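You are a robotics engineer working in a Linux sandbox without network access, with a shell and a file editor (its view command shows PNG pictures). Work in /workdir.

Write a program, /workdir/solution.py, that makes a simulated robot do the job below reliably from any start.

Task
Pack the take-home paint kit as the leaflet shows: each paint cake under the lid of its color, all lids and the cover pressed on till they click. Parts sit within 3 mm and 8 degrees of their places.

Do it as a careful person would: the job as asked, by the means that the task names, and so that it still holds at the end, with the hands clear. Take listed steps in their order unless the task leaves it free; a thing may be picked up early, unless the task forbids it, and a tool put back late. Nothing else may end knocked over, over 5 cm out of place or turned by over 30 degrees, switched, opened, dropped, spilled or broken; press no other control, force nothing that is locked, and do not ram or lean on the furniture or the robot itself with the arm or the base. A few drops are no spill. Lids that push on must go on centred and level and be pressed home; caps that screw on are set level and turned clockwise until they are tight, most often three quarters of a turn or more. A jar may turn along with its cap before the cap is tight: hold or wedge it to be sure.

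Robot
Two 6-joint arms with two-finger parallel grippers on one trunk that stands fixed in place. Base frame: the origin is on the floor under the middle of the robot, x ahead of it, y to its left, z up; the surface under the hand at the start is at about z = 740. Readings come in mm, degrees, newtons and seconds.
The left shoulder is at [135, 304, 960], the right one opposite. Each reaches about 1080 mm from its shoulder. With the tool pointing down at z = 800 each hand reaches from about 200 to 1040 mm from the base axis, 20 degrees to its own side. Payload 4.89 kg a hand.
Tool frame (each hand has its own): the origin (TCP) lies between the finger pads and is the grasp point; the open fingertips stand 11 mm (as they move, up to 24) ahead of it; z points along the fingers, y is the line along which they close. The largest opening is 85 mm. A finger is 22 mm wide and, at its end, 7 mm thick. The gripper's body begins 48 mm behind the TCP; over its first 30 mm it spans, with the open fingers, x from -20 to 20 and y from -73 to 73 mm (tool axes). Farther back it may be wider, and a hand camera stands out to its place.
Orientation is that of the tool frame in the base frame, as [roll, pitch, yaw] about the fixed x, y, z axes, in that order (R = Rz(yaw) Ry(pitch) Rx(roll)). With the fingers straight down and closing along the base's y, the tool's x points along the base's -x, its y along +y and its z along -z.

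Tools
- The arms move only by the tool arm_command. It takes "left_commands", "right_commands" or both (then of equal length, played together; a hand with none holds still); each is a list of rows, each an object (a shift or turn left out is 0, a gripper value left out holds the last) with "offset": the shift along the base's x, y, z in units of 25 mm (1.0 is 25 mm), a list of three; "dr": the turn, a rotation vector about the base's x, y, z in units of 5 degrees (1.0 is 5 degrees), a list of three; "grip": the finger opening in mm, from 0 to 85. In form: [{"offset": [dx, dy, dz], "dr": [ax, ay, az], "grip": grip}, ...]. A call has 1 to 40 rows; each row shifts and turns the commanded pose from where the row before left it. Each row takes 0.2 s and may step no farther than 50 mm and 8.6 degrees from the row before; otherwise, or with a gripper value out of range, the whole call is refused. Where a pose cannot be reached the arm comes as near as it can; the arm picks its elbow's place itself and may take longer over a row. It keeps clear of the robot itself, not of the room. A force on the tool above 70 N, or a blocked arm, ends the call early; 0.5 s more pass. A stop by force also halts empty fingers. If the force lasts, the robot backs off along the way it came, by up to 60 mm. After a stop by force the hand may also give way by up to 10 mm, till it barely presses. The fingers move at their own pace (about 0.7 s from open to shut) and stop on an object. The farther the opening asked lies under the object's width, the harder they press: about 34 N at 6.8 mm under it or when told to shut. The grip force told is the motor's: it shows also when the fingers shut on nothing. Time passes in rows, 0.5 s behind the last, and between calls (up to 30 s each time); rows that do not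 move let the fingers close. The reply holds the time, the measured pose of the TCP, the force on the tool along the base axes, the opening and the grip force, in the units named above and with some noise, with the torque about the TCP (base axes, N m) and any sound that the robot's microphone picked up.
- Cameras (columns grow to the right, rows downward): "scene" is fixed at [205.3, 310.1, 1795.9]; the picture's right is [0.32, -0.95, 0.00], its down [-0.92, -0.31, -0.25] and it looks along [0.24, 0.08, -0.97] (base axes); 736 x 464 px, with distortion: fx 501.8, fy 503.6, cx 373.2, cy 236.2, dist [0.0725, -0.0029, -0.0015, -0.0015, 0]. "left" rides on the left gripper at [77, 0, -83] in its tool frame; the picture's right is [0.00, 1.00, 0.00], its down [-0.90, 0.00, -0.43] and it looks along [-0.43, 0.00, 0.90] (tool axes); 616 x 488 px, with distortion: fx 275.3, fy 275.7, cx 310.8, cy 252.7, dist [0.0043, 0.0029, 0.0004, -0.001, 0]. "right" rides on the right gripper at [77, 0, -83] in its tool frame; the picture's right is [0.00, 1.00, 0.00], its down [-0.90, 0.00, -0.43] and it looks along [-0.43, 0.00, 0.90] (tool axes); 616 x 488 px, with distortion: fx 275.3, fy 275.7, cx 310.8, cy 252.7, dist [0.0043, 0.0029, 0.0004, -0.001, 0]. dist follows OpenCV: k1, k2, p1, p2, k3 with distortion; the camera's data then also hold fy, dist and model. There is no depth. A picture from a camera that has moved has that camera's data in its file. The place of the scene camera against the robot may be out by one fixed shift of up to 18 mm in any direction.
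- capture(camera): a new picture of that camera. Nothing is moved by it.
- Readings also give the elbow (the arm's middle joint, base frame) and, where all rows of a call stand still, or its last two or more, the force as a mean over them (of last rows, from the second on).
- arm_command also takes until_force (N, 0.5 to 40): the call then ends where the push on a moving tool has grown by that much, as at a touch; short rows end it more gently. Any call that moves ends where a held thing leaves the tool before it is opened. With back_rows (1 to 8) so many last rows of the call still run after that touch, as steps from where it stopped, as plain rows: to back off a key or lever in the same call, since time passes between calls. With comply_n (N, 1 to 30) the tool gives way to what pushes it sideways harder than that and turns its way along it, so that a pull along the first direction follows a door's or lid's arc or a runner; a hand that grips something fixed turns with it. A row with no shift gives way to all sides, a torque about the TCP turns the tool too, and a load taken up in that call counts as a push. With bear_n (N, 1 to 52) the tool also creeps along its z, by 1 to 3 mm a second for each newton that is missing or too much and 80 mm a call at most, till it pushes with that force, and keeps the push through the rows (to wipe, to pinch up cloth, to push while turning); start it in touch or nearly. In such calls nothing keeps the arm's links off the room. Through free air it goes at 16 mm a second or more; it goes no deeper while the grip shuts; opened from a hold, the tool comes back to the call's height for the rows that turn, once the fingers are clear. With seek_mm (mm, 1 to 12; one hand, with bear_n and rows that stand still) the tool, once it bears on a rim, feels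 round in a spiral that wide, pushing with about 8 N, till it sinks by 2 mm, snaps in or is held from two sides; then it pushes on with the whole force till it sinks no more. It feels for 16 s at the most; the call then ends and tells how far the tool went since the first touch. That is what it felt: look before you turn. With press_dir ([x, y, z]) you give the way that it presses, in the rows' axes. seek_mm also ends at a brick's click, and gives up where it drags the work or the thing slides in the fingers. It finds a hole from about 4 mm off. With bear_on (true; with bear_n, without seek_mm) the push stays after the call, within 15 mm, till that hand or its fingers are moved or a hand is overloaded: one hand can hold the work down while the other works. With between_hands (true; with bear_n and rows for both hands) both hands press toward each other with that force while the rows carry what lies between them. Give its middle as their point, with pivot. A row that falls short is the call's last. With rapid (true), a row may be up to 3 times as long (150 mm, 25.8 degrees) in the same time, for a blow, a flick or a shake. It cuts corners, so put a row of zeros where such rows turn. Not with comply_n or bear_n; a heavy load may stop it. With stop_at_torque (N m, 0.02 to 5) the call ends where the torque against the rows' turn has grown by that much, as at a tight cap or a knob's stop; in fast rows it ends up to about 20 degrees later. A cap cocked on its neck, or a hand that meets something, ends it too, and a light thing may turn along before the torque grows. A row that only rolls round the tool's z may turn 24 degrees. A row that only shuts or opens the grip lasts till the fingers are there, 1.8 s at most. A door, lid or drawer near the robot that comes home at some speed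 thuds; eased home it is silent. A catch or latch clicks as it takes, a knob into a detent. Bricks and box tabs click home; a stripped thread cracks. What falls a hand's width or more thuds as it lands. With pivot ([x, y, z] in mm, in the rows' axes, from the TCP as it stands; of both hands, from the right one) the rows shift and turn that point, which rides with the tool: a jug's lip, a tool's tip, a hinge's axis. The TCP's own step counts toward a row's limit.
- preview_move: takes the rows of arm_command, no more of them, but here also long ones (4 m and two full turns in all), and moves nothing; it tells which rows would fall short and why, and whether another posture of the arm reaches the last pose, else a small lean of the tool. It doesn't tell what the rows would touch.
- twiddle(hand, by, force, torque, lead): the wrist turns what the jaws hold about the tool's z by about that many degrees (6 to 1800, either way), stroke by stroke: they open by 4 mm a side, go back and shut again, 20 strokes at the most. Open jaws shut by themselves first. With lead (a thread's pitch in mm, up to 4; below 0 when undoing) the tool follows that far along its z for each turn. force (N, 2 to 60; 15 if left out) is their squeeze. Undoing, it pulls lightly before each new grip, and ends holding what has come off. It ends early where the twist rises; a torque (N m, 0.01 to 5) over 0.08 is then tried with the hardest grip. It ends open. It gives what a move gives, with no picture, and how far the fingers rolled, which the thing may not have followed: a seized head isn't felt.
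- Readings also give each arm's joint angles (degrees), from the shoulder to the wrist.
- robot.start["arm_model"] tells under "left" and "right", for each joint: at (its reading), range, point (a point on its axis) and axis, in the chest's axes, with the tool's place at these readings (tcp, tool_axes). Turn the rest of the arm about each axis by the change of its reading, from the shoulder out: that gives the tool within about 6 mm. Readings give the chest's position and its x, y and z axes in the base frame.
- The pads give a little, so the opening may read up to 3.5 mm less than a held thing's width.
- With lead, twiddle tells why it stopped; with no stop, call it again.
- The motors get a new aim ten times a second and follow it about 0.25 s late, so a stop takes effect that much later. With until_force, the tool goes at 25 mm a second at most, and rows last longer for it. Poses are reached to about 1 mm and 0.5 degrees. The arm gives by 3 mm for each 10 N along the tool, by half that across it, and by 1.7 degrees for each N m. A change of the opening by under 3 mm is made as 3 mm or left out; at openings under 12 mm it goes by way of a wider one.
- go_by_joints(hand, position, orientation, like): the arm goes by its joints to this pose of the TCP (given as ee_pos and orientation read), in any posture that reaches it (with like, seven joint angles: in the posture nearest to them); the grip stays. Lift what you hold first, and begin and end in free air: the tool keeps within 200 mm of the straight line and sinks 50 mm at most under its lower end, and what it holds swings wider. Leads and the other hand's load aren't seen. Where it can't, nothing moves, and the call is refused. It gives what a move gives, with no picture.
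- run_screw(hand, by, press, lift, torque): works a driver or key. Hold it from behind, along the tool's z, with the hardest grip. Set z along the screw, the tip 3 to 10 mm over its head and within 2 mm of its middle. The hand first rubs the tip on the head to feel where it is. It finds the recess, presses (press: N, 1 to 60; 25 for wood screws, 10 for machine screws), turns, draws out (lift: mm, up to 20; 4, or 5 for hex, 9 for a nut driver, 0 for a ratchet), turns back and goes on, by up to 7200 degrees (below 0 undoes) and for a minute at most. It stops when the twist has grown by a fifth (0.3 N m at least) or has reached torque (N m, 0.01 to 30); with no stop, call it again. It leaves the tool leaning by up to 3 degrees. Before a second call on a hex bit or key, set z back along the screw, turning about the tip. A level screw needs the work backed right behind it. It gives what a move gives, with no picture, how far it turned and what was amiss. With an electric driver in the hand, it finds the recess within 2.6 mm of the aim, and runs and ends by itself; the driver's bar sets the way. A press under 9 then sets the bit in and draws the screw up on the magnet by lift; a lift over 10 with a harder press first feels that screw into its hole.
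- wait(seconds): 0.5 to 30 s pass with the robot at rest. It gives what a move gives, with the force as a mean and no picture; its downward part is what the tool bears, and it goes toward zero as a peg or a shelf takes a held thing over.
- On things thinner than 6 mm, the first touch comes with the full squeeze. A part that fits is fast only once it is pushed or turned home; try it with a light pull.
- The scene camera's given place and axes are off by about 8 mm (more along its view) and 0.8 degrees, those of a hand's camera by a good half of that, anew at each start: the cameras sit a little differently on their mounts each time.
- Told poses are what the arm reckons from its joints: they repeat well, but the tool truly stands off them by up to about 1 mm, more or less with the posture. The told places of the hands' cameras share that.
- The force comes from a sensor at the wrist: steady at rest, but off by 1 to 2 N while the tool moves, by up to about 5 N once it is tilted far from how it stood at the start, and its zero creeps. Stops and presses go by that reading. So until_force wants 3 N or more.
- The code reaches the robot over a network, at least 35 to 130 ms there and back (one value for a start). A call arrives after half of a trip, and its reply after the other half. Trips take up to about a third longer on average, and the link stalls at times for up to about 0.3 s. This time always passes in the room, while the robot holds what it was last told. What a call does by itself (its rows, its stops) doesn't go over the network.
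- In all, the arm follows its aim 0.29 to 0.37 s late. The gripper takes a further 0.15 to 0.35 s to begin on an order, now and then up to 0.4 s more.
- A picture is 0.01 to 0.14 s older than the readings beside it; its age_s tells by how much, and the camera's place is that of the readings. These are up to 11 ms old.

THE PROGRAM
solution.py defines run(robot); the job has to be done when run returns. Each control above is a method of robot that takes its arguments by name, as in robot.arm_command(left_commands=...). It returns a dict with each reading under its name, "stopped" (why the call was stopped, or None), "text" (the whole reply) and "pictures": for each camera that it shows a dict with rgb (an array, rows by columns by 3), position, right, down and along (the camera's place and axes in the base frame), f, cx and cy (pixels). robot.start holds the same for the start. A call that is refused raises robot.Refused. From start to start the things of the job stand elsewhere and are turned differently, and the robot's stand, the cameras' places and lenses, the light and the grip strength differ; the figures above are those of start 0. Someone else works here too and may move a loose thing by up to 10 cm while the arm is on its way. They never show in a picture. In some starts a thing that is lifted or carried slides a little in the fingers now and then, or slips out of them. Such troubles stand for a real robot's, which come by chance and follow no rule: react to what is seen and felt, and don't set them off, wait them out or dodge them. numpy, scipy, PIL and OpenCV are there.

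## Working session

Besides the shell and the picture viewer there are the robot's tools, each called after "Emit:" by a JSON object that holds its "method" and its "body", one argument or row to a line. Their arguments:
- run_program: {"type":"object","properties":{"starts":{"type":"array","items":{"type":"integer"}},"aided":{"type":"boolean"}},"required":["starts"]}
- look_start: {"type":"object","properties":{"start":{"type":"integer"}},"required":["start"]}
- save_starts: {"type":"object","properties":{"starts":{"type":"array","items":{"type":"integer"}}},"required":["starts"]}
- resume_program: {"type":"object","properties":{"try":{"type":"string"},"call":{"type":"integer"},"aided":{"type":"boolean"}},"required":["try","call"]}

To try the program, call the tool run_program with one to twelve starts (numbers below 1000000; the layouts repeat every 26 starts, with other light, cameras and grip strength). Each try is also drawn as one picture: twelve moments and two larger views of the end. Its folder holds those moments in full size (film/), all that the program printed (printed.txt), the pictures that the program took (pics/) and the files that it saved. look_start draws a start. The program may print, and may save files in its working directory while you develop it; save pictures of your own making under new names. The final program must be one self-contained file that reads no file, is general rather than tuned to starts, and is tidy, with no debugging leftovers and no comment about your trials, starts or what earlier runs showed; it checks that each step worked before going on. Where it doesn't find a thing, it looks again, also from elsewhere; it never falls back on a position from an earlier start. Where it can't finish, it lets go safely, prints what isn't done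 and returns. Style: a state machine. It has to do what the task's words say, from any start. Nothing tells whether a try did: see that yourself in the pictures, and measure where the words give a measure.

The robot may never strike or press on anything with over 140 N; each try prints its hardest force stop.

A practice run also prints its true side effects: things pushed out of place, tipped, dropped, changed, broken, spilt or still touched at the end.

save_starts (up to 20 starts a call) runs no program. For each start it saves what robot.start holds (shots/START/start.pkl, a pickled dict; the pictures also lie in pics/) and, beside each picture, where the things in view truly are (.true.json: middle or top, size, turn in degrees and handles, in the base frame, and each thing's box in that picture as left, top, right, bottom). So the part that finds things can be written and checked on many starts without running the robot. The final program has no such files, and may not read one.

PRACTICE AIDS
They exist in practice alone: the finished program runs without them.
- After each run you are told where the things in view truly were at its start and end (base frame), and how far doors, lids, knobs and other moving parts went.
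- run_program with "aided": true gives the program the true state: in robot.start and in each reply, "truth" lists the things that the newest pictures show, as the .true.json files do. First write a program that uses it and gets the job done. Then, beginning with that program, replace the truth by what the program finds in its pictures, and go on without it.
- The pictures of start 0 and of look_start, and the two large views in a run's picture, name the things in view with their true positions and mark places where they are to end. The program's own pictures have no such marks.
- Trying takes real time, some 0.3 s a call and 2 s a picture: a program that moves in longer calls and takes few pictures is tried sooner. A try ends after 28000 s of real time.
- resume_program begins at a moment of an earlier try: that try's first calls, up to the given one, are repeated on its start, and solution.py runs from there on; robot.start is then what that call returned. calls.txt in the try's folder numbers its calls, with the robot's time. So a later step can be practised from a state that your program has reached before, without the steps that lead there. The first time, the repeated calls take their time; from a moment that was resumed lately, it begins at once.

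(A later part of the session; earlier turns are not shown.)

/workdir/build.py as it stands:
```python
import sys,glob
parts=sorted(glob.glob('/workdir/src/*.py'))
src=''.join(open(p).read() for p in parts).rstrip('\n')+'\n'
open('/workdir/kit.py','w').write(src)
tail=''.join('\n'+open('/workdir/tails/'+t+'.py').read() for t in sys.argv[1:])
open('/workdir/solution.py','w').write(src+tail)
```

```bash
cd /workdir && cat src/h_states.py
```

```text
# ---------------------------------------------------------- the state machine

State = Enum("State", "FIND_TRAY CALIBRATE SURVEY CHOOSE FIND PLAN DRAG AIM GRASP CARRY ALIGN INSERT "
                      "RELEASE VERIFY PRESS INSPECT RECOVER PUT_BACK DONE")

MOST_SETBACKS = 10  # for each part
SEEN = 0.4  # the least share of a part's outline that has to agree with a picture
SURE = 0.62


class Job(Workplace):
    """Each state is a method that does one step, checks it and names the next state."""

    def __init__(self, robot):
        super().__init__(robot)
        self.part = self.parts[0]
        self.move = None
        self.held = None  # the pose of the held part in the tool frame
        self.insertions = 0
        self.inspected = False

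    def run(self):
        state, trouble = State.FIND_TRAY, None
        while state is not State.DONE:
            try:
                state = getattr(self, state.name.lower())()
            except (Setback, self.robot.Refused) as setback:
                trouble = setback
                self.part.setbacks += 1
                state = State.RECOVER if self.part.setbacks <= MOST_SETBACKS else State.DONE
        self.finish(trouble)

    def find_tray(self):
        for views in filter(None, self.overviews()):
            matches = [spot_tray(view, np.array([650, 150]), 720, 4, np.arange(0, 360, 6)) for view in views]
            score, rough = max(matches, key=lambda match: match[0])
            if score < 0.7:
                continue
            self.home = min(self.arms, key=lambda arm: length(origin(rough) - arm.base))
            self.take_over(self.home)
            for view in self.views([(origin(rough), 380, self.outward(origin(rough)), 0)]):
                yaws = heading(rough[:3, 0]) + np.add.outer((0, 180), np.arange(-8, 9, 2)).ravel()
                score, tray = spot_tray(view, origin(rough), 220, 2, yaws)
                if score > 0.6:
                    tray, marks = fit_tray(view, tray, np.array([9, 9, 9, 1, 1, 3]), (4, 3, 2))
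                    if len(marks[0]) > 0.55 * len(EDGE_POINTS):
                        self.tray = pose(np.append(origin(tray)[:2], TABLE_Z - TABLE), heading(tray[:3, 0]) * Z)
                        return State.CALIBRATE
        raise Setback("the tray is not to be seen")

    def calibrate(self):
        arm, views = self.arm, self.tray_views()
        packed = [hull for part in self.parts if part.done for hull in part.hulls(part.at)]
        arm.tray, mount = fit_mount(views, self.tray, packed)
        arm.lens = Lens(mount, white_balance(views, arm.tray, mount), calibrated=True)
        self.adopt(arm.tray)
        other = self.other(arm)
        if not other.lens.calibrated and length((origin(self.tray) - other.base)[:2]) < 1000:
            self.take_over(other)
            return State.CALIBRATE
        return State.FIND if self.placed() else State.SURVEY

    def survey(self):
        self.take_over(self.home)
        loose, views = [part for part in self.parts if not part.done], []
        for x, distance in [(-30, 310), (-150, 260), (90, 260), (-30, 430)]:
            views += self.table_views(x, distance)
            foot = np.linalg.inv(self.tray) @ spot_leaflet(views, self.tray)
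            self.leaflet = [place(foot, piece) for piece in leaflet_stand(LEAFLET_HALF)]
            survey = self.search(views)
            for part in loose:
                part.at, part.sure = None if part.stand is None else self.tray @ part.stand, False
            for colour in COLOURS:
                group = [part for part in loose if part.colour == colour and part.at is None]
                for part, (at, agreement) in zip(group, group and survey.locate(group, self.placed())):
                    if agreement > SEEN:
                        part.at, part.sure = at, agreement > SURE and at[2, 2] > 0.999
            if len(self.placed()) == len(self.parts):
                break
        if self.part.at is None:
            raise Setback("it is not to be seen")
        return State.CHOOSE

    def choose(self):
        left = [part for part in self.parts if not part.done]
        if not left:
            return State.DONE
        self.part = left[0]
        if self.part.setbacks > MOST_SETBACKS:
            raise Setback("it cannot be brought to its place")
        return State.INSPECT if len(left) == 1 and not self.inspected else State.FIND

    def find(self):
        """Look closely at a part unless it is known to stand upright on level ground."""
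        part = self.part
        if part.at is None:
            return State.SURVEY
        if part.sure:
            return State.PLAN
        self.take_over(self.nearest_arm(origin(part.at)))
        for _ in range(3):
            views = self.close_views(part)
            survey = self.search(views)
            at, agreement = max(survey.refine(part, part.at), *survey.locate([part], self.placed(part)),
                                key=lambda fit: fit[1])
            if agreement < SEEN:
                break
            near = length(origin(at) - origin(part.at)) < 20 and (at[2, 2] > 0.97 or angle(at[:3, 2], part.at[:3, 2]) % 155 < 25)
            part.at = at
            if near:
                part.at, part.sure = right_way_round(part, survey.sights, at), True
                return State.PLAN
        part.at = part.stand = None
        raise Setback("it is no longer where it was")

    def plan(self):
        if self.fits(self.part, self.part.at) and (self.part.snapped or not self.part.click):
            return State.VERIFY
        if self.part is self.cover:
            self.take_over(self.nearest_arm(origin(self.cover.at)))
            if best_drag(self.arm, self.cover, self.ground(self.arm, self.cover)):
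                return State.DRAG
        move = self.next_move(self.part)
        if move.arm is not self.arm:
            self.take_over(move.arm)
            return State.PLAN if self.arm.lens.calibrated else State.CALIBRATE
        self.part, self.move = move.part, move
        return State.AIM if self.part.sure else State.FIND

    def hover(self, tool, terrain, load=None, asides=(0,)):
        """Travel to the lowest free pose over a tool pose, if possible with a step aside for a better view."""
        for rise, aside in product(HOVER + np.array([0, 15, 35, 60]), asides):
            above = withdrawn(tool, rise)
            poses = np.array([above, shifted(above, -aside * unit(tool[:3, 0] * (1, 1, 0)))])
            if (self.arm.reaches(poses, 2) & self.arm.roams(poses, terrain, load)).all():
                return self.arm.travel(poses[1], terrain, load)
        raise Setback("there is no room above it")

    def touch(self, point):
        """Put the shut fingertips lightly on a point on top of the current part."""
        arm = self.arm
        tool = fingertips_on(arm, point, self.ground(arm, self.part))
        arm.grip = 0.0
        self.hover(tool, self.airway(arm))
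        arm.go(shifted(tool, 8 * Z))
        if not arm.go(shifted(tool, -7 * Z), 2, until_force=4)["stopped"]:
            raise Setback("the fingers did not meet it")

    def drag(self):
        """Draw the cover nearer by its handle."""
        part, arm = self.part, self.arm
        tool, target = best_drag(arm, part, self.ground(arm, part))
        arm.grip = WIDE
        self.hover(tool, self.airway(arm))
        self.close_on(tool)
        if arm.opening > 5:
            arm.go(shifted(arm.tool, origin(target) - origin(part.at) + 1.5 * Z), 5, until_force=12)
            part.at = target
        arm.set_grip(arm.opening + 20)
        arm.go(withdrawn(arm.tool, HOVER), 15)
        part.sure = False
        return self.detour()

    def detour(self):
        """Count a move that did not bring the part to its place."""
        self.part.setbacks += 1
        return State.CHOOSE

    def aim(self):
        """Look at the part once more from right above it."""
        part, move = self.part, self.move
        self.arm.grip = move.opening
        self.hover(move.source @ move.grasp, self.airway(self.arm))
        sight = self.sight(self.arm.look(), part, move.source)
        doubt = (2, 2, 0.05, 0.05, 0.05, 3) if levelled(part, part.at, 0.5) is not None else (1, 1, 0.5, 1, 1, 1)
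        at, agreement = fit_part(part, [sight], move.source, doubt, (6, 3, 2, 2))
        if part.stand is None and (agreement < SEEN or length(origin(at) - origin(move.source)) > 4):
            raise Setback("it is not where it was")
        if at[2, 2] > 0.7 and right_way_round(part, [sight], at) is not at:
            part.at = part.reversed(at)
            return State.PLAN
        part.at = move.source = at
        return State.GRASP

    def close_on(self, tool):
        """Go gently down to a tool pose and shut the fingers there; returns where the tool stood."""
        arm, near = self.arm, withdrawn(tool, 28)
        stopped = arm.follow(np.concatenate([line(arm.tool, near, 5), line(near, tool, 5)]), until_force=5)["stopped"]
        if length(origin(tool) - origin(arm.tool)) > 3.5:
            raise Setback("the fingers met something")
        if stopped:
            arm.go(withdrawn(arm.tool, 1))
        tool = arm.tool
        arm.set_grip(0)
        return tool

    def grasp(self):
        part, move, arm = self.part, self.move, self.arm
        held = np.linalg.inv(self.close_on(move.source @ move.grasp)) @ move.source
        held[1, 3] = 0  # the fingers centre it
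        if abs(arm.opening - move.width + 0.5) > 2.2:
            raise Setback("the fingers did not close on it")
        self.held, self.insertions, part.stand = held, 0, None
        self.inspected &= part is self.cover
        arm.go(withdrawn(arm.tool, HOVER), 20)
        return State.CARRY

    def carry(self):
        self.check_hold()
        load = place(self.held, self.part.shell)
        self.hover(self.move.target @ np.linalg.inv(self.held), self.airway(self.arm, self.part), load, (35, 0))
        self.check_hold()
        return State.ALIGN

    def holding(self):
        return self.held is not None and self.arm.opening > 0.5 * self.move.width

    def check_hold(self):
        if not self.holding():
            raise Setback("it slipped out of the fingers")

    def align(self):
        """Measure in one picture both how the part sits in the hand and where its place is."""
        part, move, view = self.part, self.move, self.arm.look()
        axes = np.kron(np.eye(2), view.tool[:3, :3])
        firm, slid, twisted = (0.5, 0.7, 0.4, 1, 1, 1), (4, 0.7, 4, 1, 1, 1), (5, 1.5, 5, 5, 12, 5)
        doubts = [axes @ np.diag(np.square(doubt)) @ axes.T for doubt in (firm, slid, twisted)]
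        expected = view.tool @ self.held
        at, agreement = fit_expected(part, [self.sight(view, part, expected)], expected, doubts)
        if agreement > SEEN:
            self.held = np.linalg.inv(view.tool) @ at
        elif move.final and agreement < SEEN / 2:
            raise Setback("it has shifted in the fingers")
        if move.final:
            hiding = part.hulls(at)[:1 if part is self.cover else None]
            hiding += [hull for other in self.placed(part, self.cover) for hull in other.hulls(other.at)]
            tray, _ = fit_tray(view, self.tray, np.array([1.5, 1.5, 0.25, 0.1, 0.1, 0.4]), (4, 2, 2), hiding)
            seats = shifted(tray @ part.goal, part.drop * Z) @ part.spins()
            move.target = seats[length(gap(move.target, seats)[:, 3:]).argmin()]
        return State.INSERT

    def insert(self):
        """Lower the part until it touches, and check by the depth that it went in."""
        part, move, arm = self.part, self.move, self.arm
        seat = move.target @ np.linalg.inv(self.held)
        rim = (part.entry - part.drop) * move.final

        def height():
            return arm.tool[2, 3] - seat[2, 3]

        self.insertions += 1
        part.snapped = arm.clicked = False
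        arm.go(shifted(seat, height() * Z))
        if not arm.go(shifted(seat, (rim + 4) * Z), 5, until_force=6)["stopped"]:
            if move.final and part.drop:
                for aside in np.outer((0, 1, -1, 2, -2), move.target[:3, 2]):
                    if aside.any():
                        arm.go(shifted(seat, aside + (rim + 4) * Z))
                    if not arm.go(shifted(seat, aside), 2, until_force=3.5)["stopped"] or height() < 1.5:
                        break
            else:
                arm.go(shifted(seat, -4 * Z), 2, until_force=5)
                if move.final and height() > rim / 2:
                    arm.send(np.zeros((3, 6)), bear_n=10, seek_mm=3, press_dir=[0, 0, -1])
        self.check_hold()
        if height() < (rim / 2 if move.final else 15):
            return State.RELEASE
        arm.go(shifted(arm.tool, HOVER * Z), 20)
        if self.insertions > 3:
            raise Setback("it does not go in")
        return State.CARRY

    def release(self):
        part, move, arm = self.part, self.move, self.arm
        arm.set_grip(move.release)
        part.at, part.sure, self.held = shifted(move.target, -part.drop * move.final * Z), False, None
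        arm.go(withdrawn(arm.tool, HOVER), 15)
        return State.VERIFY if move.final else self.detour()

    def in_place(self, part, views):
        """Whether pictures show a part in its place; if not, note where it seems to be."""
        sights = [self.sight(view, part, part.at) for view in views]
        doubts = (0.7, 0.7, 0.6, 1.5, 1.5, 1.5), (4, 4, 4, 1.5, 1.5, 1.5), (4, 4, 4, 12, 12, 12)
        at, agreement = fit_expected(part, sights, part.at, doubts, self.tray)
        at = right_way_round(part, sights, at)
        if agreement > 0.3 and self.fits(part, at):
            return True
        part.at, part.sure = at, False
        return False

    def snapped(self):
        """Whether the current part has been heard to click home."""
        self.part.snapped |= self.arm.clicked
        self.arm.clicked = False
        return self.part.snapped

    def verify(self):
        part = self.part
        if not self.snapped() and not self.in_place(part, [self.arm.look()]):
            part.at = self.goal(part)
            if not self.in_place(part, self.close_views(part)):
                raise Setback("it does not sit right")
        if part.click and not self.snapped():
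            return State.PRESS
        part.done = True
        return State.CHOOSE

    def press(self):
        """Press a lid or the cover home with the shut fingertips."""
        part, arm = self.part, self.arm
        self.touch(origin(part.at) + part.points[:, 2].max() * Z)
        for more in (0, 8, 16):
            if not self.snapped():
                arm.send(np.zeros((3, 6)), bear_n=part.click + more, press_dir=[0, 0, -1])
        arm.go(shifted(arm.tool, HOVER * Z))
        if not self.snapped():
            raise Setback("it did not click")
        part.done = True
        return State.CHOOSE

    def inspect(self):
        """Before the cover goes on, see that all else is still in its place."""
        self.take_over(self.home)
        centre = origin(self.tray)
        views = self.views([(centre, 200, self.outward(centre) + swing, 0) for swing in (-70, 0, 70)])
        for part in self.parts[:-1]:
            lidded = any(other.click and other.done and other.colour == part.colour for other in self.parts[:-1])
            if (part.click or not lidded) and not self.in_place(part, views):
                part.done = False
                part.setbacks += 1
        self.inspected = True
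        return State.CHOOSE

    def recover(self):
        """Get the hand clear after a setback, and go on from what it holds."""
        part, arm = self.part, self.arm
        arm.send(np.zeros((3, 6)))
        if self.held is not None and not self.holding():
            part.at, self.held = arm.tool @ self.held, None
            part.at[2, 3] = self.ground(arm, part).height(origin(part.at)) + part.depth(part.at)
        if self.held is None and arm.grip == 0 and arm.opening > 2:
            arm.set_grip(arm.opening + 8)
        if arm.tool[2, 3] < TABLE_Z + 90:
            arm.go(withdrawn(arm.tool, HOVER), 15)
        part.sure = False
        if self.held is not None:
            return State.PUT_BACK
        if self.tray is None or not self.home.lens.calibrated:
            self.tray = None
            return State.FIND_TRAY
        return State.FIND

    def put_back(self):
        """Aim the held part at a free spot, or else at where it came from."""
        part, move, arm = self.part, self.move, self.arm
        terrain = self.ground(arm, part)
        move.target, move.final, self.insertions = move.source, False, 0
        for up in part.stances[:2]:
            targets = resting_places(part, up, self.tray, terrain, [arm])
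            costs, releases = stations(arm, targets @ np.linalg.inv(self.held), move.width, (9, 4), terrain)
            if np.isfinite(costs).any():
                move.target, move.release = targets[costs.argmin()], releases[costs.argmin()]
                break
        return State.CARRY

    def finish(self, trouble):
        """Let go of what is held, clear the hands and tell what is not done."""
        arm = self.arm
        with suppress(Setback, self.robot.Refused):
            if self.holding():
                arm.go(shifted(arm.tool, (TABLE_Z - arm.tool[2, 3]) * Z), 4, until_force=4)
            if arm.grip == 0:
                arm.set_grip(arm.opening + 8)
            if arm.tool[2, 3] < TABLE_Z + 90:
                arm.go(withdrawn(arm.tool, HOVER), 15)
            self.park(arm)
        left = [part.name for part in self.parts if not part.done]
        if left:
            print(f"Stopped at the {self.part.name}: {trouble}. Not done: {', '.join(left)}.")
        else:
            print("The paint kit is packed.")


def run(robot):
    Job(robot).run()
```

```bash
cd /workdir && ls; cat lg.sh; cat rv.py; cat tails/log.py tails/drop.py; ls runs 2>/dev/null | tail -20; ls -d */ | head -30
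```

```text
__pycache__
b1.py
build.py
cal0.npy
d1.py
d2.py
d3.py
d4.py
d5.py
dev.py
e1.py
found.pkl
h1.py
h2.py
kin_t.py
kit.py
lg.sh
mkres.py
o1.py
o2.py
o3.py
o4.py
o5.py
o6.py
p1.py
p2.py
pics
rec.py
runs
rv.py
s1.py
s1.txt
s2.py
sheet.py
shots
shp.py
solution.py
src
start0
sub.py
t1.py
t10.py
t2.py
t3.py
t4.py
t5.py
t6.py
t7.py
t8.py
t9.py
tails
v
xlib.py
#!/bin/bash
# lg.sh run from to
grep -E "^ *[0-9]+ +[0-9]+ " runs/$1/log.txt | awk -v a=$2 -v b=$3 '$1>=a && $1<=b' | sed -E "s/stopped in row [0-9]+ \((left|right) hand\): //; s/the force on the tool changed by as much as was asked[^z]* z /touch z /; s/; the commanded pose[^z]* z / z /; s/'until_force'/uf/; s/ +/ /g; s/\[ /[/g; s/ \]/]/g; s/ t: .*//" | cut -c1-170
from kit import *
import pickle,dev,glob
from sheet import sheet
from t7 import crop
np.set_printoptions(suppress=True,linewidth=200,precision=1)
K={p.name:p for p in kit()}
def recs(run):
    R=pickle.load(open('runs/%s/views.pkl'%run,'rb'))
    F=sorted((f[:-4] for f in glob.glob('runs/%s/pics/*.png'%run) if 'scene' not in f and '/000_' not in f),key=lambda f:int(f.split('/')[-1].split('_')[0]))
    assert len(F)==len(R),(run,len(F),len(R))
    for r,f in zip(R,F): r['run']=run; r['file']=f
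    return R
def view(r):
    pic=dev.load_pic(r["file"])
    if r["run"]>"013": pic["position"]=place(r["tool"],CAMERA[None])[0]
    return View(pic,Lens(*r['lens'],True),r['tool'],r['opening'])
class Fake:
    Refused=KeyError
    def __init__(s): s.start=dev.start(0)
_J=Job(Fake())
def job(r):
    _J.tray=r['tray']; _J.arm=_J.arms[r['side']=='right']
    for p in _J.parts: p.at=r['at'][p.name]; p.done=p.name in r['done']
    return _J,[p for p in _J.parts if p.name==r['part']][0]
def firm_fit(r,v,doubt=(0.6,1.5,0.4,1,1.5,1),reaches=(4,2,2)):
    J,p=job(r); e=v.tool@r['held']; A=np.kron(np.eye(2),v.tool[:3,:3])
    at,sc=fit_part(p,[J.sight(v,p,e)],e,A@np.diag(np.square(doubt))@A.T,reaches)
    return p,at,sc,A.T@gap(e,at)
import pickle,time,os,traceback
np.set_printoptions(suppress=True,linewidth=200,precision=1)
LOG=open('log.txt','w',buffering=1); REC=[]; N=[0]; G={}
def log(*a): print('%4d %5.0f'%(N[0],G['job'].arm.readings['t']),*a,file=LOG)
def _truth(part):
    T=G.get('truth') or []; T=T['things'] if isinstance(T,dict) else T
    T=[t for t in T if part.name.split()[-1] in t['name']]
    if not T or part.at is None: return ''
    t=min(T,key=lambda t:length(origin(part.at)-t['centre']))
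    return 'TRUE d=%s tilt %d'%(origin(part.at)-t['centre'],t['tilt'])
_fe=fit_expected
def fit_expected(part,sights,start,doubts,tray=None):
    G['fits']=[]; r=_fe(part,sights,start,doubts,tray); F=G.pop('fits')
    R=np.kron(np.eye(2),sights[0][0].tool[:3,:3].T) if np.ndim(doubts[0])==2 else np.eye(6)
    log('     fit',part.name,' '.join('%.2f%s'%(f[1],'*'*(f is r)) for f in F),R@gap(start,r[0]))
    return r
_hv=hollow_vote
def hollow_vote(*a):
    r=_hv(*a)
    if r: G.setdefault('votes',[]).append(round(float(r),1))
    return r
_rw=right_way_round
def right_way_round(part,sights,at):
    G['votes']=[]; r=_rw(part,sights,at)
    if part.hollow and (r is not at or at[2,2]<.7 or min(map(abs,G['votes']+[1]))<.4): log('     ends',part.name,G['votes'],'FLIP'*(r is not at))
    return r
_ft=fit_tray
def fit_tray(view,tray,doubt,reaches,cover=()):
    r=_ft(view,tray,doubt,reaches,cover)
    if G['state']=='align': log('     tray',len(r[1][0]),gap(tray,r[0]))
    return r
_fp=fit_part
def fit_part(part,sights,start,doubt,reaches,tray=None):
    r=_fp(part,sights,start,doubt,reaches,tray)
    if 'fits' in G: G['fits'].append(r)
    if G['state']=='aim': log('     aim %.2f'%r[1],gap(start,r[0]))
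    return r
_loc=Survey.locate
def _locate(s,parts,others):
    R=_loc(s,parts,others)
    for part,r in zip(parts,R): log('     locate',part.name,'%.2f'%r[1],*(() if r[0] is None else (origin(r[0]),'tilt %d'%angle(r[0][:3,2],Z))))
    return R
Survey.locate=_locate
_look=Arm.look
def look(arm):
    v=_look(arm); j=G['job']
    REC.append(dict(n=N[0],side=arm.side,tool=v.tool,opening=v.opening,state=G['state'],part=j.part.name,at={p.name:p.at for p in j.parts},done=[p.name for p in j.parts if p.done],tray=j.tray,held=j.held,truth=G.get('truth'),lens=(arm.lens.mount,arm.lens.gain),leaflet=j.leaflet[0]))
    return v
Arm.look=look
def _wrap(name):
    f=getattr(Job,name)
    def g(j):
        G['state']=name; t=time.time()
        try: r=f(j)
        except Exception as e:
            log('!!',name,j.part.name,repr(e)[:200]); G['notes'].append('%d %s %s: %s'%(N[0],name,j.part.name,'DROP' if 'DROP' in str(e) else 'SLIP' if 'held thing' in str(e) else str(e)[:40])); raise
        m=j.move; x=''
        if name=='plan' and r is State.AIM:
            a,b=m.source@m.grasp,m.target@m.grasp
            x='%s%s %.1f w%d tilt %d/%d inc %d open %d/%d el %d/%d'%(m.arm.side[0],'' if m.final else ' SIDE',m.cost,m.width,angle(a[:3,2],-Z),angle(b[:3,2],-Z),abs(angle(a[:3,1],Z)-90),m.opening-m.width,m.release-m.width,m.arm.joints(a)[2],m.arm.joints(b)[2])
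            if not m.final: G['notes'].append('%d side %s'%(N[0],j.part.name))
        if name=='grasp': x='opening %.1f'%j.arm.opening
        if name=='insert':
            x='rest %s'%gap(m.target@np.linalg.inv(j.held),j.arm.tool)
            if r is State.CARRY: G['notes'].append('%d stuck %s'%(N[0],j.part.name))
        if name in('aim','verify') or (name=='find' and time.time()-t>1): x='at %s tilt %d '%(origin(j.part.at),angle(j.part.at[:3,2],Z))+_truth(j.part) if j.part.at is not None else ''
        if name=='calibrate': x='%s %s %.1f %s'%(j.arm.side,origin(j.tray),heading(j.tray[:3,0]),j.arm.lens.mount)
        if x or name in('drag','recover','survey','inspect','put_back','press'): log(name,j.part.name,'->',r.name,x)
        return r
    setattr(Job,name,g)
for _s in State:
    if _s is not State.DONE: _wrap(_s.name.lower())
def run(robot):
    t0=time.time(); G['notes']=[]
    class R:
        def __getattr__(s,k):
            f=getattr(robot,k)
            if k in('start','Refused'): return f
            def g(**kw):
                r=f(**kw); N[0]+=1
                if 'seek_mm' in kw: G['notes'].append('seek '+G['job'].part.name); open('seek.txt','a').write('%d %s\n'%(N[0],r['text']))
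                if r.get('truth'): G['truth']=r['truth']
                side=G['job'].arm.side
                if k=='arm_command' and (r['stopped'] or r.get('heard') or 'bear_n' in kw):
                    log('       ',{a:b for a,b in kw.items() if 'commands' not in a and a!='press_dir'},str(r['stopped'])[:130],r.get('heard',''),'z',r[side+'_ee_pos'][2],'F',r[side+'_wrist_force'],r['text'][:0])
                return r
            return g
    job=G['job']=Job(R())
    try: job.run()
    except Exception: traceback.print_exc(file=LOG); raise
    finally:
        pickle.dump(REC,open('views.pkl','wb'))
        print('t',round(job.arm.readings['t']),'real',round(time.time()-t0),'; '.join(G['notes'])[:900])
# practice only: lets parts fall on the way, to try the recovery
_follow=Arm.follow
def follow(arm,path,**o):
    j=G['job']
    if 'rng' not in G: G['rng']=np.random.default_rng(int(np.asarray(j.robot.start['pictures']['scene']['rgb']).sum())+SALT); G['dropped']=set()
    if G['state']=='carry' and j.part.name not in G['dropped'] and len(path)>2:
        G['dropped'].add(j.part.name)
        if G['rng'].random()<RATE(j.part):
            k=int(G['rng'].integers(1,len(path))); P=np.concatenate([[arm.tool],path[:k+1]]); rows=gap(P[:-1],P[1:])
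            C=[{"offset":(r[:3]/25).tolist(),"dr":(r[3:]/5).tolist(),"grip":0.0 if i<k-2 else min(85.,j.move.width+14.)} for i,r in enumerate(rows)][:40]
            arm.readings.update(arm.robot.arm_command(**{arm.side+'_commands':C})); r=arm.send(np.zeros((1,6)))
            log('DROP',j.part.name,origin(arm.tool)); return dict(r,stopped='DROP')
    return _follow(arm,path,**o)
Arm.follow=follow
SALT=0
RATE=lambda p: 0.25 if 'cake' in p.name or 'lid' in p.name else 0.6
020_start15
020_start16
020_start17
020_start19
020_start20
020_start21
020_start22
020_start23
020_start24
020_start5
020_start7
020_start9
021_start1
021_start13
021_start16
021_start19
021_start4
021_start7
021_start8
021_start9
__pycache__/
pics/
runs/
shots/
src/
start0/
tails/
v/
```

```bash
cd /workdir && ./lg.sh 021_start13 370 470; echo ...; ./lg.sh 021_start13 540 700 | grep -i -E "house|inspect"; ls runs/021_start13 runs/021_start13/film
```

```text
 370 673 {uf: 4} touch z 815.3 F [1.3, -1.8, 0.3] 
 371 675 {'bear_n': 22} None snap z 813.6 F [0.6, -2.7, 16.7] 
 372 678 press red lid -> CHOOSE 
 379 692 locate house 0.82 [845.2 180.3 772.6] tilt 0
 379 692 find house -> PLAN at [845.2 180.3 772.6] tilt 0 TRUE d=[0.2 0.3 0.6] tilt 0
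 379 692 plan house -> AIM l 3.4 w6 tilt 7/7 inc 0 open 17/9 el 61/46
 381 696 aim 0.07 [-0.1 0.1 0. -0. -0. 0.]
 381 696 aim house -> GRASP at [845.2 180.4 772.6] tilt 0 TRUE d=[0.2 0.4 0.6] tilt 0
 384 702 grasp house -> CARRY opening 6.0
 386 706 DROP house [795.9 -97.9 842.]
 386 706 !! carry house Setback('the arm was stopped: DROP')
 387 707 recover house -> FIND 
 394 724 locate house 0.63 [767.2 -20.9 792.5] tilt 16
 400 734 locate house 0.56 [767. -21.1 792.8] tilt 17
 400 734 find house -> PLAN at [767. -21.1 792.8] tilt 17 TRUE d=[1. -1.1 6.8] tilt 144
 400 734 plan house -> AIM r 3.4 w6 tilt 10/7 inc 0 open 17/9 el 71/71
 402 740 aim 0.67 [0.1 -0. -0. -0.1 -0. 0.3]
 402 740 aim house -> GRASP at [767. -21.1 792.8] tilt 17 TRUE d=[1. -1.1 6.8] tilt 144
 405 746 grasp house -> CARRY opening 6.0
 407 748 fit house 0.49* 0.49 0.53 [-0.5 -0. -0.2 0. -0.5 -0.]
 407 748 tray 180 [0.6 -0.2 -0. -0. 0. 0.1]
 410 751 {uf: 5} touch z 815.9 F [0.6, -1.0, 1.9] 
 411 752 {'bear_n': 10, 'seek_mm': 3} it sank and bears again, or is held from two sides z 808.4 F [0.3, -1.5, 2.8] 
 412 758 insert house -> CARRY rest [-0.7 -1.9 54.3 0.9 0.6 -0.]
 414 759 fit house 0.50* 0.52 0.53 [-0.1 0.1 -0. -0. -0.1 0.1]
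 414 759 tray 184 [0.2 -1. 0.2 0. -0. 0.]
 417 762 {uf: 5} touch z 808.4 F [0.3, -0.9, 0.9] 
 418 764 {'bear_n': 10, 'seek_mm': 3} it sank and bears again, or is held from two sides z 803.4 F [1.7, -1.7, 1.0] 
 418 767 insert house -> RELEASE rest [-0.5 0.2 4.8 -1.1 -0.5 -0.1]
 421 770 fit house 0.69* 0.69 0.72 [-0.1 -0.4 0.1 0.6 -0.7 -0.4]
 421 770 verify house -> CHOOSE at [759.4 -128.2 777.6] tilt 0 TRUE d=[2.4 -3.2 4.6] tilt 144
 427 778 locate stamp 0.79 [537.9 -11.5 754.3] tilt 90
 427 778 find stamp -> PLAN at [537.9 -11.5 754.3] tilt 90 TRUE d=[-0.1 -0.5 0.3] tilt 90
 427 778 plan stamp -> AIM r 8.2 w28 tilt 52/37 inc 0 open 17/9 el 88/98
 429 783 aim 0.57 [0.4 0.2 -0. -0. -0. 0.4]
 429 783 aim stamp -> GRASP at [538.3 -11.3 754.3] tilt 90 TRUE d=[0.3 -0.3 0.3] tilt 90
 432 789 grasp stamp -> CARRY opening 28.1
 434 794 fit stamp 0.70* 0.69 0.70 [0.3 -0.1 0.1 -0.1 0.7 0.2]
 434 794 tray 183 [-0.3 -0.8 -0.7 0. 0.1 0.]
 437 797 {uf: 5} touch z 801.3 F [2.0, -2.7, -0.1] 
 437 800 insert stamp -> RELEASE rest [-0.4 -0.2 0.3 -0.1 -0. -0.]
 440 803 fit stamp 0.78* 0.78 0.79 [0.2 0.5 0.3 -0.6 0.3 0.1]
 440 803 verify stamp -> CHOOSE at [767.4 -84.4 772.8] tilt 0 TRUE d=[0.4 -0.4 -0.2] tilt 0
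 440 803 plan dauber -> AIM r 3.7 w14 tilt 0/0 inc 0 open 17/9 el 86/63
 442 806 aim 0.73 [0.4 0. 0. -0. 0. -0.6]
 442 806 aim dauber -> GRASP at [652. -35.8 771.9] tilt 0 TRUE d=[0. -0.8 0.9] tilt 0
 445 812 grasp dauber -> CARRY opening 14.4
 447 813 fit dauber 0.69* 0.69 0.69 [-0.1 -0. -0. 0.2 -0.4 -0.]
 447 813 tray 172 [0.4 -0.7 -0.3 -0. -0. 0.]
 450 816 {uf: 5} touch z 801.2 F [-0.1, -0.8, 0.9] 
 450 819 insert dauber -> RELEASE rest [-0.1 0. 0.3 -0.1 0.2 -0.2]
 453 822 fit dauber 0.62 0.74* 0.76 [-2.3 -0.9 3.3 -0.5 1.1 0.]
 459 834 fit dauber 0.46* 0.47 0.53 [0.2 -0.6 -1.2 -0.3 -0.3 -0.1]
 459 834 verify dauber -> CHOOSE at [802.8 -118.9 776.9] tilt 0 TRUE d=[-0.2 0.1 0.9] tilt 0
 466 848 locate stick 0.74 [936.9 213.6 762.7] tilt 89
 466 848 find stick -> PLAN at [936.9 213.6 762.7] tilt 89 TRUE d=[0.9 -0.4 0.7] tilt 0
 466 848 plan stick -> AIM l 8.2 w21 tilt 15/0 inc 14 open 9/9 el 47/57
 468 851 aim 0.66 [-0.5 0.1 0. 0. -0. 0.1]
 468 851 aim stick -> GRASP at [936.4 213.7 762.7] tilt 90 TRUE d=[0.4 -0.3 0.7] tilt 0
...
 543 991 locate house 0.34 [385.5 -89.3 752.9] tilt 35
 543 991 !! find house Setback('it is no longer where it was')
 544 994 recover house -> FIND 
 560 1014 locate house 0.52 [759.6 -125.9 790.6] tilt 7
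 560 1014 survey house -> CHOOSE 
 566 1025 locate house 0.47 [428.8 -84.6 760.7] tilt 38
 572 1036 locate house 0.36 [405.8 -190.3 753.7] tilt 138
 572 1036 !! find house Setback('it is no longer where it was')
 573 1038 recover house -> FIND 
 589 1059 locate house 0.51 [759.5 -125.7 791.1] tilt 7
 589 1059 survey house -> CHOOSE 
 595 1071 locate house 0.47 [428.3 -84. 760.4] tilt 38
 601 1081 locate house 0.36 [407.1 -190.5 752.4] tilt 138
 601 1081 !! find house Setback('it is no longer where it was')
 602 1083 recover house -> FIND 
 618 1105 locate house 0.50 [758.2 -128. 790.4] tilt 0
 618 1105 survey house -> CHOOSE 
 624 1117 locate house 0.47 [758.7 -128.1 790.4] tilt 0
 624 1117 find house -> PLAN at [758.7 -128.1 790.4] tilt 0 TRUE d=[1.7 -3.1 17.4] tilt 144
 624 1117 plan house -> AIM r 3.6 w6 tilt 0/0 inc 0 open 17/9 el 73/73
 626 1121 aim house -> GRASP at [758.8 -128. 790.4] tilt 0 TRUE d=[1.8 -3. 17.4] tilt 144
 629 1127 grasp house -> CARRY opening 6.0
 631 1129 fit house 0.64* 0.67 0.67 [0.4 0. 0.1 0. 0.4 0.]
 636 1153 insert house -> CARRY rest [4.2 -0.2 52.8 -1.7 1.4 0.8]
 638 1154 fit house 0.63* 0.67 0.65 [0.3 0.1 0.1 -0. 0.3 0.1]
 643 1167 insert house -> CARRY rest [-1.3 -2.5 56.4 1. -0.6 -0.1]
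 645 1168 fit house 0.68* 0.69 0.55 [0. -0. 0. -0.5 0. 0.2]
 650 1183 insert house -> CARRY rest [-0.3 4.2 56.1 -0.5 -0.4 -0.1]
 652 1184 fit house 0.64* 0.66 0.54 [-0.2 -0.1 -0. 0.4 -0.2 -0.2]
 657 1197 !! insert house Setback('it does not go in')
 658 1198 recover house -> PUT_BACK 
 658 1198 put_back house -> CARRY 
 660 1200 fit house 0.69* 0.68 0.56 [0.1 0. 0. -0.2 0.1 0.]
 662 1204 insert house -> RELEASE rest [-0.3 0.3 10.7 0. 0.1 -0.1]
 670 1216 locate house 0.52 [688.1 -261.7 775.3] tilt 17
 670 1216 find house -> PLAN at [688.1 -261.7 775.3] tilt 17 TRUE d=[1.1 -0.7 7.3] tilt 144
 670 1216 plan house -> AIM r 3.6 w6 tilt 9/7 inc 0 open 17/9 el 103/70
 672 1220 aim house -> GRASP at [687.5 -261.7 775.2] tilt 17 TRUE d=[0.5 -0.7 7.2] tilt 144
 675 1225 grasp house -> CARRY opening 6.0
 677 1228 fit house 0.59* 0.54 0.69 [-0.6 0.2 -0.1 0.1 -0.5 0.1]
 680 1234 insert house -> RELEASE rest [0.2 0.1 6. -0.2 0.3 -0.3]
 683 1237 fit house 0.63* 0.66 0.76 [0.6 -0.4 0.3 0.4 -0.6 -0.3]
 683 1237 verify house -> CHOOSE at [758.4 -127.8 777.3] tilt 0 TRUE d=[2.4 -2.8 4.3] tilt 144
 689 1244 fit house 0.41* 0.40 0.37 [-0.7 1.4 -0.1 -1.3 -0.1 1.8]
 689 1244 inspect cover -> CHOOSE 
runs/021_start13:
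calls.txt
film
film.png
log.txt
pics
printed.txt
seek.txt
solution.py
views.pkl

runs/021_start13/film:
00_0s.png
01_42s.png
02_92s.png
03_146s.png
04_210s.png
05_297s.png
06_466s.png
07_643s.png
08_797s.png
09_936s.png
10_1158s.png
11_1302s.png
```

View /workdir/start0/pics/000_right.png

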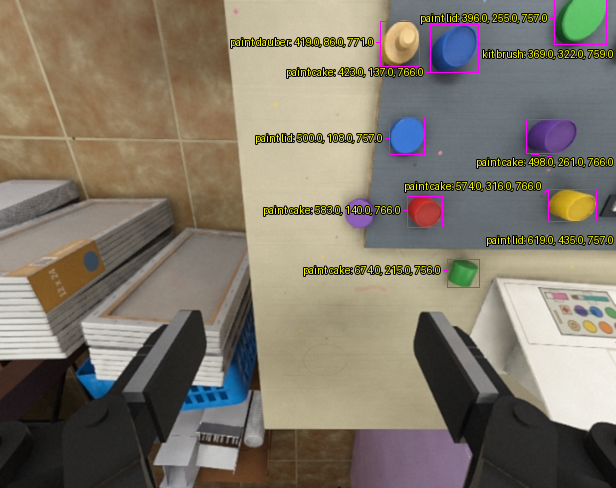

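```bash
cd /workdir && cat s1.py; cat t7.py | head -30; cat sheet.py; cat o5.py; cat p2.py; cat mkres.py
```

```text
from rv import *
import sys
run,n0,n1,name=sys.argv[1],int(sys.argv[2]),int(sys.argv[3]),sys.argv[4]
R=[r for r in recs(run) if n0<=r['n']<=n1]; J,_=job(R[-1]); p=[q for q in J.parts if q.name==name][0]
J.leaflet=[R[-1]['leaflet']]
S=J.search([view(r) for r in R]); p.at=None if R[-1]['state']=='survey' else p.at
print([s.round() for s in S.spots(p)[:5]])
at,a=S.locate(p,[]); print(origin(at),angle(at[:3,2],Z),a)
I=[];L=[]
for v,h in S.best_sights(origin(at)+10*Z):
    I.append(crop(v,p,at,90,400)); L.append('%.2f'%fit_part(p,[(v,h)],at,(.01,)*6,(2,))[1])
sheet(I,'v/a.png',4,labels=L)
from rec import *
import sys
def crop(v,part,at,size,px=310,draws=True):
    c=origin(at); uv=v.project(c[None])[0]; k=px/(size*275/((c-origin(v.camera))@v.camera[:3,2]))
    M=np.array([[k,0,px/2-k*uv[0]],[0,k,px/2-k*uv[1]]]); im=cv2.warpAffine(v.rgb[:,:,::-1],M,(px,px),flags=cv2.INTER_CUBIC)
    im=(255*(im/255.)**.75).astype(np.uint8)
    for p in part.pieces:
        if p.colour is None and not p.opaque:
            Q=v.project(place(at,p.points))*k+M[:,2]
            for i in range(8):
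                for j in range(i):
                    if (p.points[i]!=p.points[j]).sum()==1: cv2.line(im,tuple(Q[i].astype(int)),tuple(Q[j].astype(int)),(0,0,255),1)
            continue
        P,n=outline(v,part,p,at,None)
        for u in v.project(P): cv2.circle(im,tuple(np.round(u*k+M[:,2]).astype(int)),1,(255,255,255),-1)
    return im
def flat_cases(name,starts):
    K={p.name:p for p in kit()}
    for s in starts:
        tray,V,T=load(RECS[s]); V[0].lens.gain=white_balance(V[1:9],tray)
        for t in T:
            if name in t['name'] and t['tilt']==0:
                c=np.array(t['centre'])+(origin(tray)[2]-770)*Z
                at=pose(c,t['yaw']*Z)
                if name in('brush','stick'): at=at@turned(Y,90)
                if name=='cover': at=shifted(at,24*Z)
                W=[v for v in V[:-1] if sample(v.hidden(),v.project(origin(at)+box((-20,20),(-20,20),(0,0))),1).max()<.5]
                W.sort(key=lambda v:length(origin(v.camera)-c)); W=W[:5]
                cands=[p for n,p in K.items() if name in n]
                fits=[(fit_part(p,[(v,v.hidden()) for v in W],at,(2,2,.1,.01,.01,3),(4,3,2,2)),p) for p in cands]
import sys,cv2,numpy as np
def sheet(files,out,cols=3,scale=1.0,labels=None):
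    ims=[cv2.imread(f) if isinstance(f,str) else f for f in files]
    ims=[cv2.resize(i,None,fx=scale,fy=scale,interpolation=cv2.INTER_CUBIC if scale>1 else cv2.INTER_AREA) for i in ims]
    h=max(i.shape[0] for i in ims); w=max(i.shape[1] for i in ims)
    rows=(len(ims)+cols-1)//cols
    S=np.zeros((rows*h,cols*w,3),np.uint8)
    for k,i in enumerate(ims):
        if labels: cv2.putText(i,str(labels[k]),(5,20),0,0.6,(0,255,255),2)
        S[k//cols*h:k//cols*h+i.shape[0],k%cols*w:k%cols*w+i.shape[1]]=i
    cv2.imwrite(out,S)
from rv import *
import sys
name=sys.argv[1]; size=float(sys.argv[2]); states=sys.argv[3].split(','); runs=sys.argv[4:]
I=[];L=[]
for run in runs:
    seen=set()
    for r in recs(run):
        if r['part']==name and r['state'] in states and r['state'] not in seen:
            seen.add(r['state']); v=view(r)
            if r['state']=='align': p,at,sc,d=firm_fit(r,v)
            else:
                J,p=job(r); at,sc=fit_part(p,[J.sight(v,p,p.at)],p.at,(2,2,.3,1,1,3),(6,3,2,2),J.tray if r['state']=='verify' else None); d=gap(p.at,at)
            print(run,r['n'],r['state'],'%.2f'%sc,d)
            I.append(crop(v,p,at,size,420)); L.append('%s %d %.2f'%(run[4:],r['n'],sc))
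sheet(I,'v/a.png',3,labels=L)
from rv import *
import sys,time
def describe(m):
    a,b=m.source@m.grasp,m.target@m.grasp
    return '%s %s%s %.1f w%d tilt %d/%d inc %d open %d/%d el %d/%d'%(m.part.name,m.arm.side[0],'' if m.final else ' SIDE',m.cost,m.width,angle(a[:3,2],-Z),angle(b[:3,2],-Z),abs(angle(a[:3,1],Z)-90),m.opening-m.width,m.release-m.width,m.arm.joints(a)[2],m.arm.joints(b)[2])
r=[r for r in recs(sys.argv[1]) if r['n']<=int(sys.argv[2])][-1]
J,p=job(r); J.arm=J.arms[0]; J.arm.lens.calibrated=True
print(r['n'],p.name,origin(p.at),p.at[:3,2])
for k in range(4):
    t=time.time(); m=J.next_move(p); print(describe(m),origin(m.target),m.target[:3,2],round(time.time()-t,1)); m.part.at=m.target
    if m.final: break
# mkres.py RUN N [STATE]: solution.py that restores the job as it was at call N of RUN
import sys,os,base64,pickle
os.system('python build.py log')
from rv import *
run,n=sys.argv[1],int(sys.argv[2]); state=(sys.argv[3:]+['CHOOSE'])[0]
R=[r for r in recs(run) if r['n']<=n]; r=R[-1]
lens={x['side']:([a.tolist() for a in x['lens']],x['tray'].tolist()) for x in R if x['lens'][0].any()}
P0=leaflet_stand(LEAFLET_HALF)[0]; A=np.linalg.lstsq(np.c_[P0,np.ones(8)],r['leaflet'],rcond=None)[0].T
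D=dict(lens=lens,side=r['side'],tray=r['tray'].tolist(),foot=np.vstack([A,[0,0,0,1]]).tolist(),at={k:None if v is None else v.tolist() for k,v in r['at'].items()},done=r['done'],part=r['part'])
s=open('solution.py').read()
s=s.replace("state, trouble = State.FIND_TRAY, None","state, trouble = restore(self), None")
s+='''
D=%r
def restore(j):
    for a in j.arms:
        if a.side in D['lens']:
            (m,g),t=D['lens'][a.side]; a.lens=Lens(np.array(m),np.array(g),True); a.tray=np.array(t)
        a.grip=round(a.opening,1) if a.opening<85 else 85.
    j.arm=j.arms[D['side']=='right']; j.tray=np.array(D['tray'])
    j.home=min(j.arms,key=lambda arm: length(origin(j.tray)-arm.base))
    j.leaflet=[place(np.array(D['foot']),p) for p in leaflet_stand(LEAFLET_HALF)]
    for p in j.parts:
        p.at=None if D['at'][p.name] is None else np.array(D['at'][p.name]); p.done=p.name in D['done']
        if p.name==D['part']: j.part=p
    j.inspected=len(D['done'])>=17 and %r
    N[0]=%d
    return State.%s
'''%(D,D['part']=='cover',n,state)
open('solution.py','w').write(s); print(r['n'],r['state'],r['part'],len(r['done']))
```

```bash
cd /workdir && python build.py >/dev/null; sed -i 's/at,a=S.locate(p,\[\]);/at,a=S.locate([p],[])[0];/' s1.py && python s1.py 021_start13 395 400 house && cp v/a.png v/b1.png && python s1.py 021_start13 660 670 house && cp v/a.png v/b2.png && python - <<'E'
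import cv2,numpy as np
a=cv2.imread('/workdir/v/b1.png');b=cv2.imread('/workdir/v/b2.png')
cv2.imwrite('/workdir/v/a.png',np.vstack([a[:,:1200],b[:,:1200]]))
E
```

```text
[array([770., -19., 770.]), array([662., -34., 752.]), array([494., -10., 740.]), array([426., -77., 740.]), array([594.,  89., 740.])]
[767.  -21.2 792.9] 17.574596560794454 0.5579656825991951
[array([ 688., -261.,  752.]), array([ 410., -432.,  740.]), array([558.,  41., 740.]), array([479., -33., 740.]), array([464., -14., 740.])]
[ 409.8 -437.5  749.1] 83.7851789199517 0.4112602594068065
```

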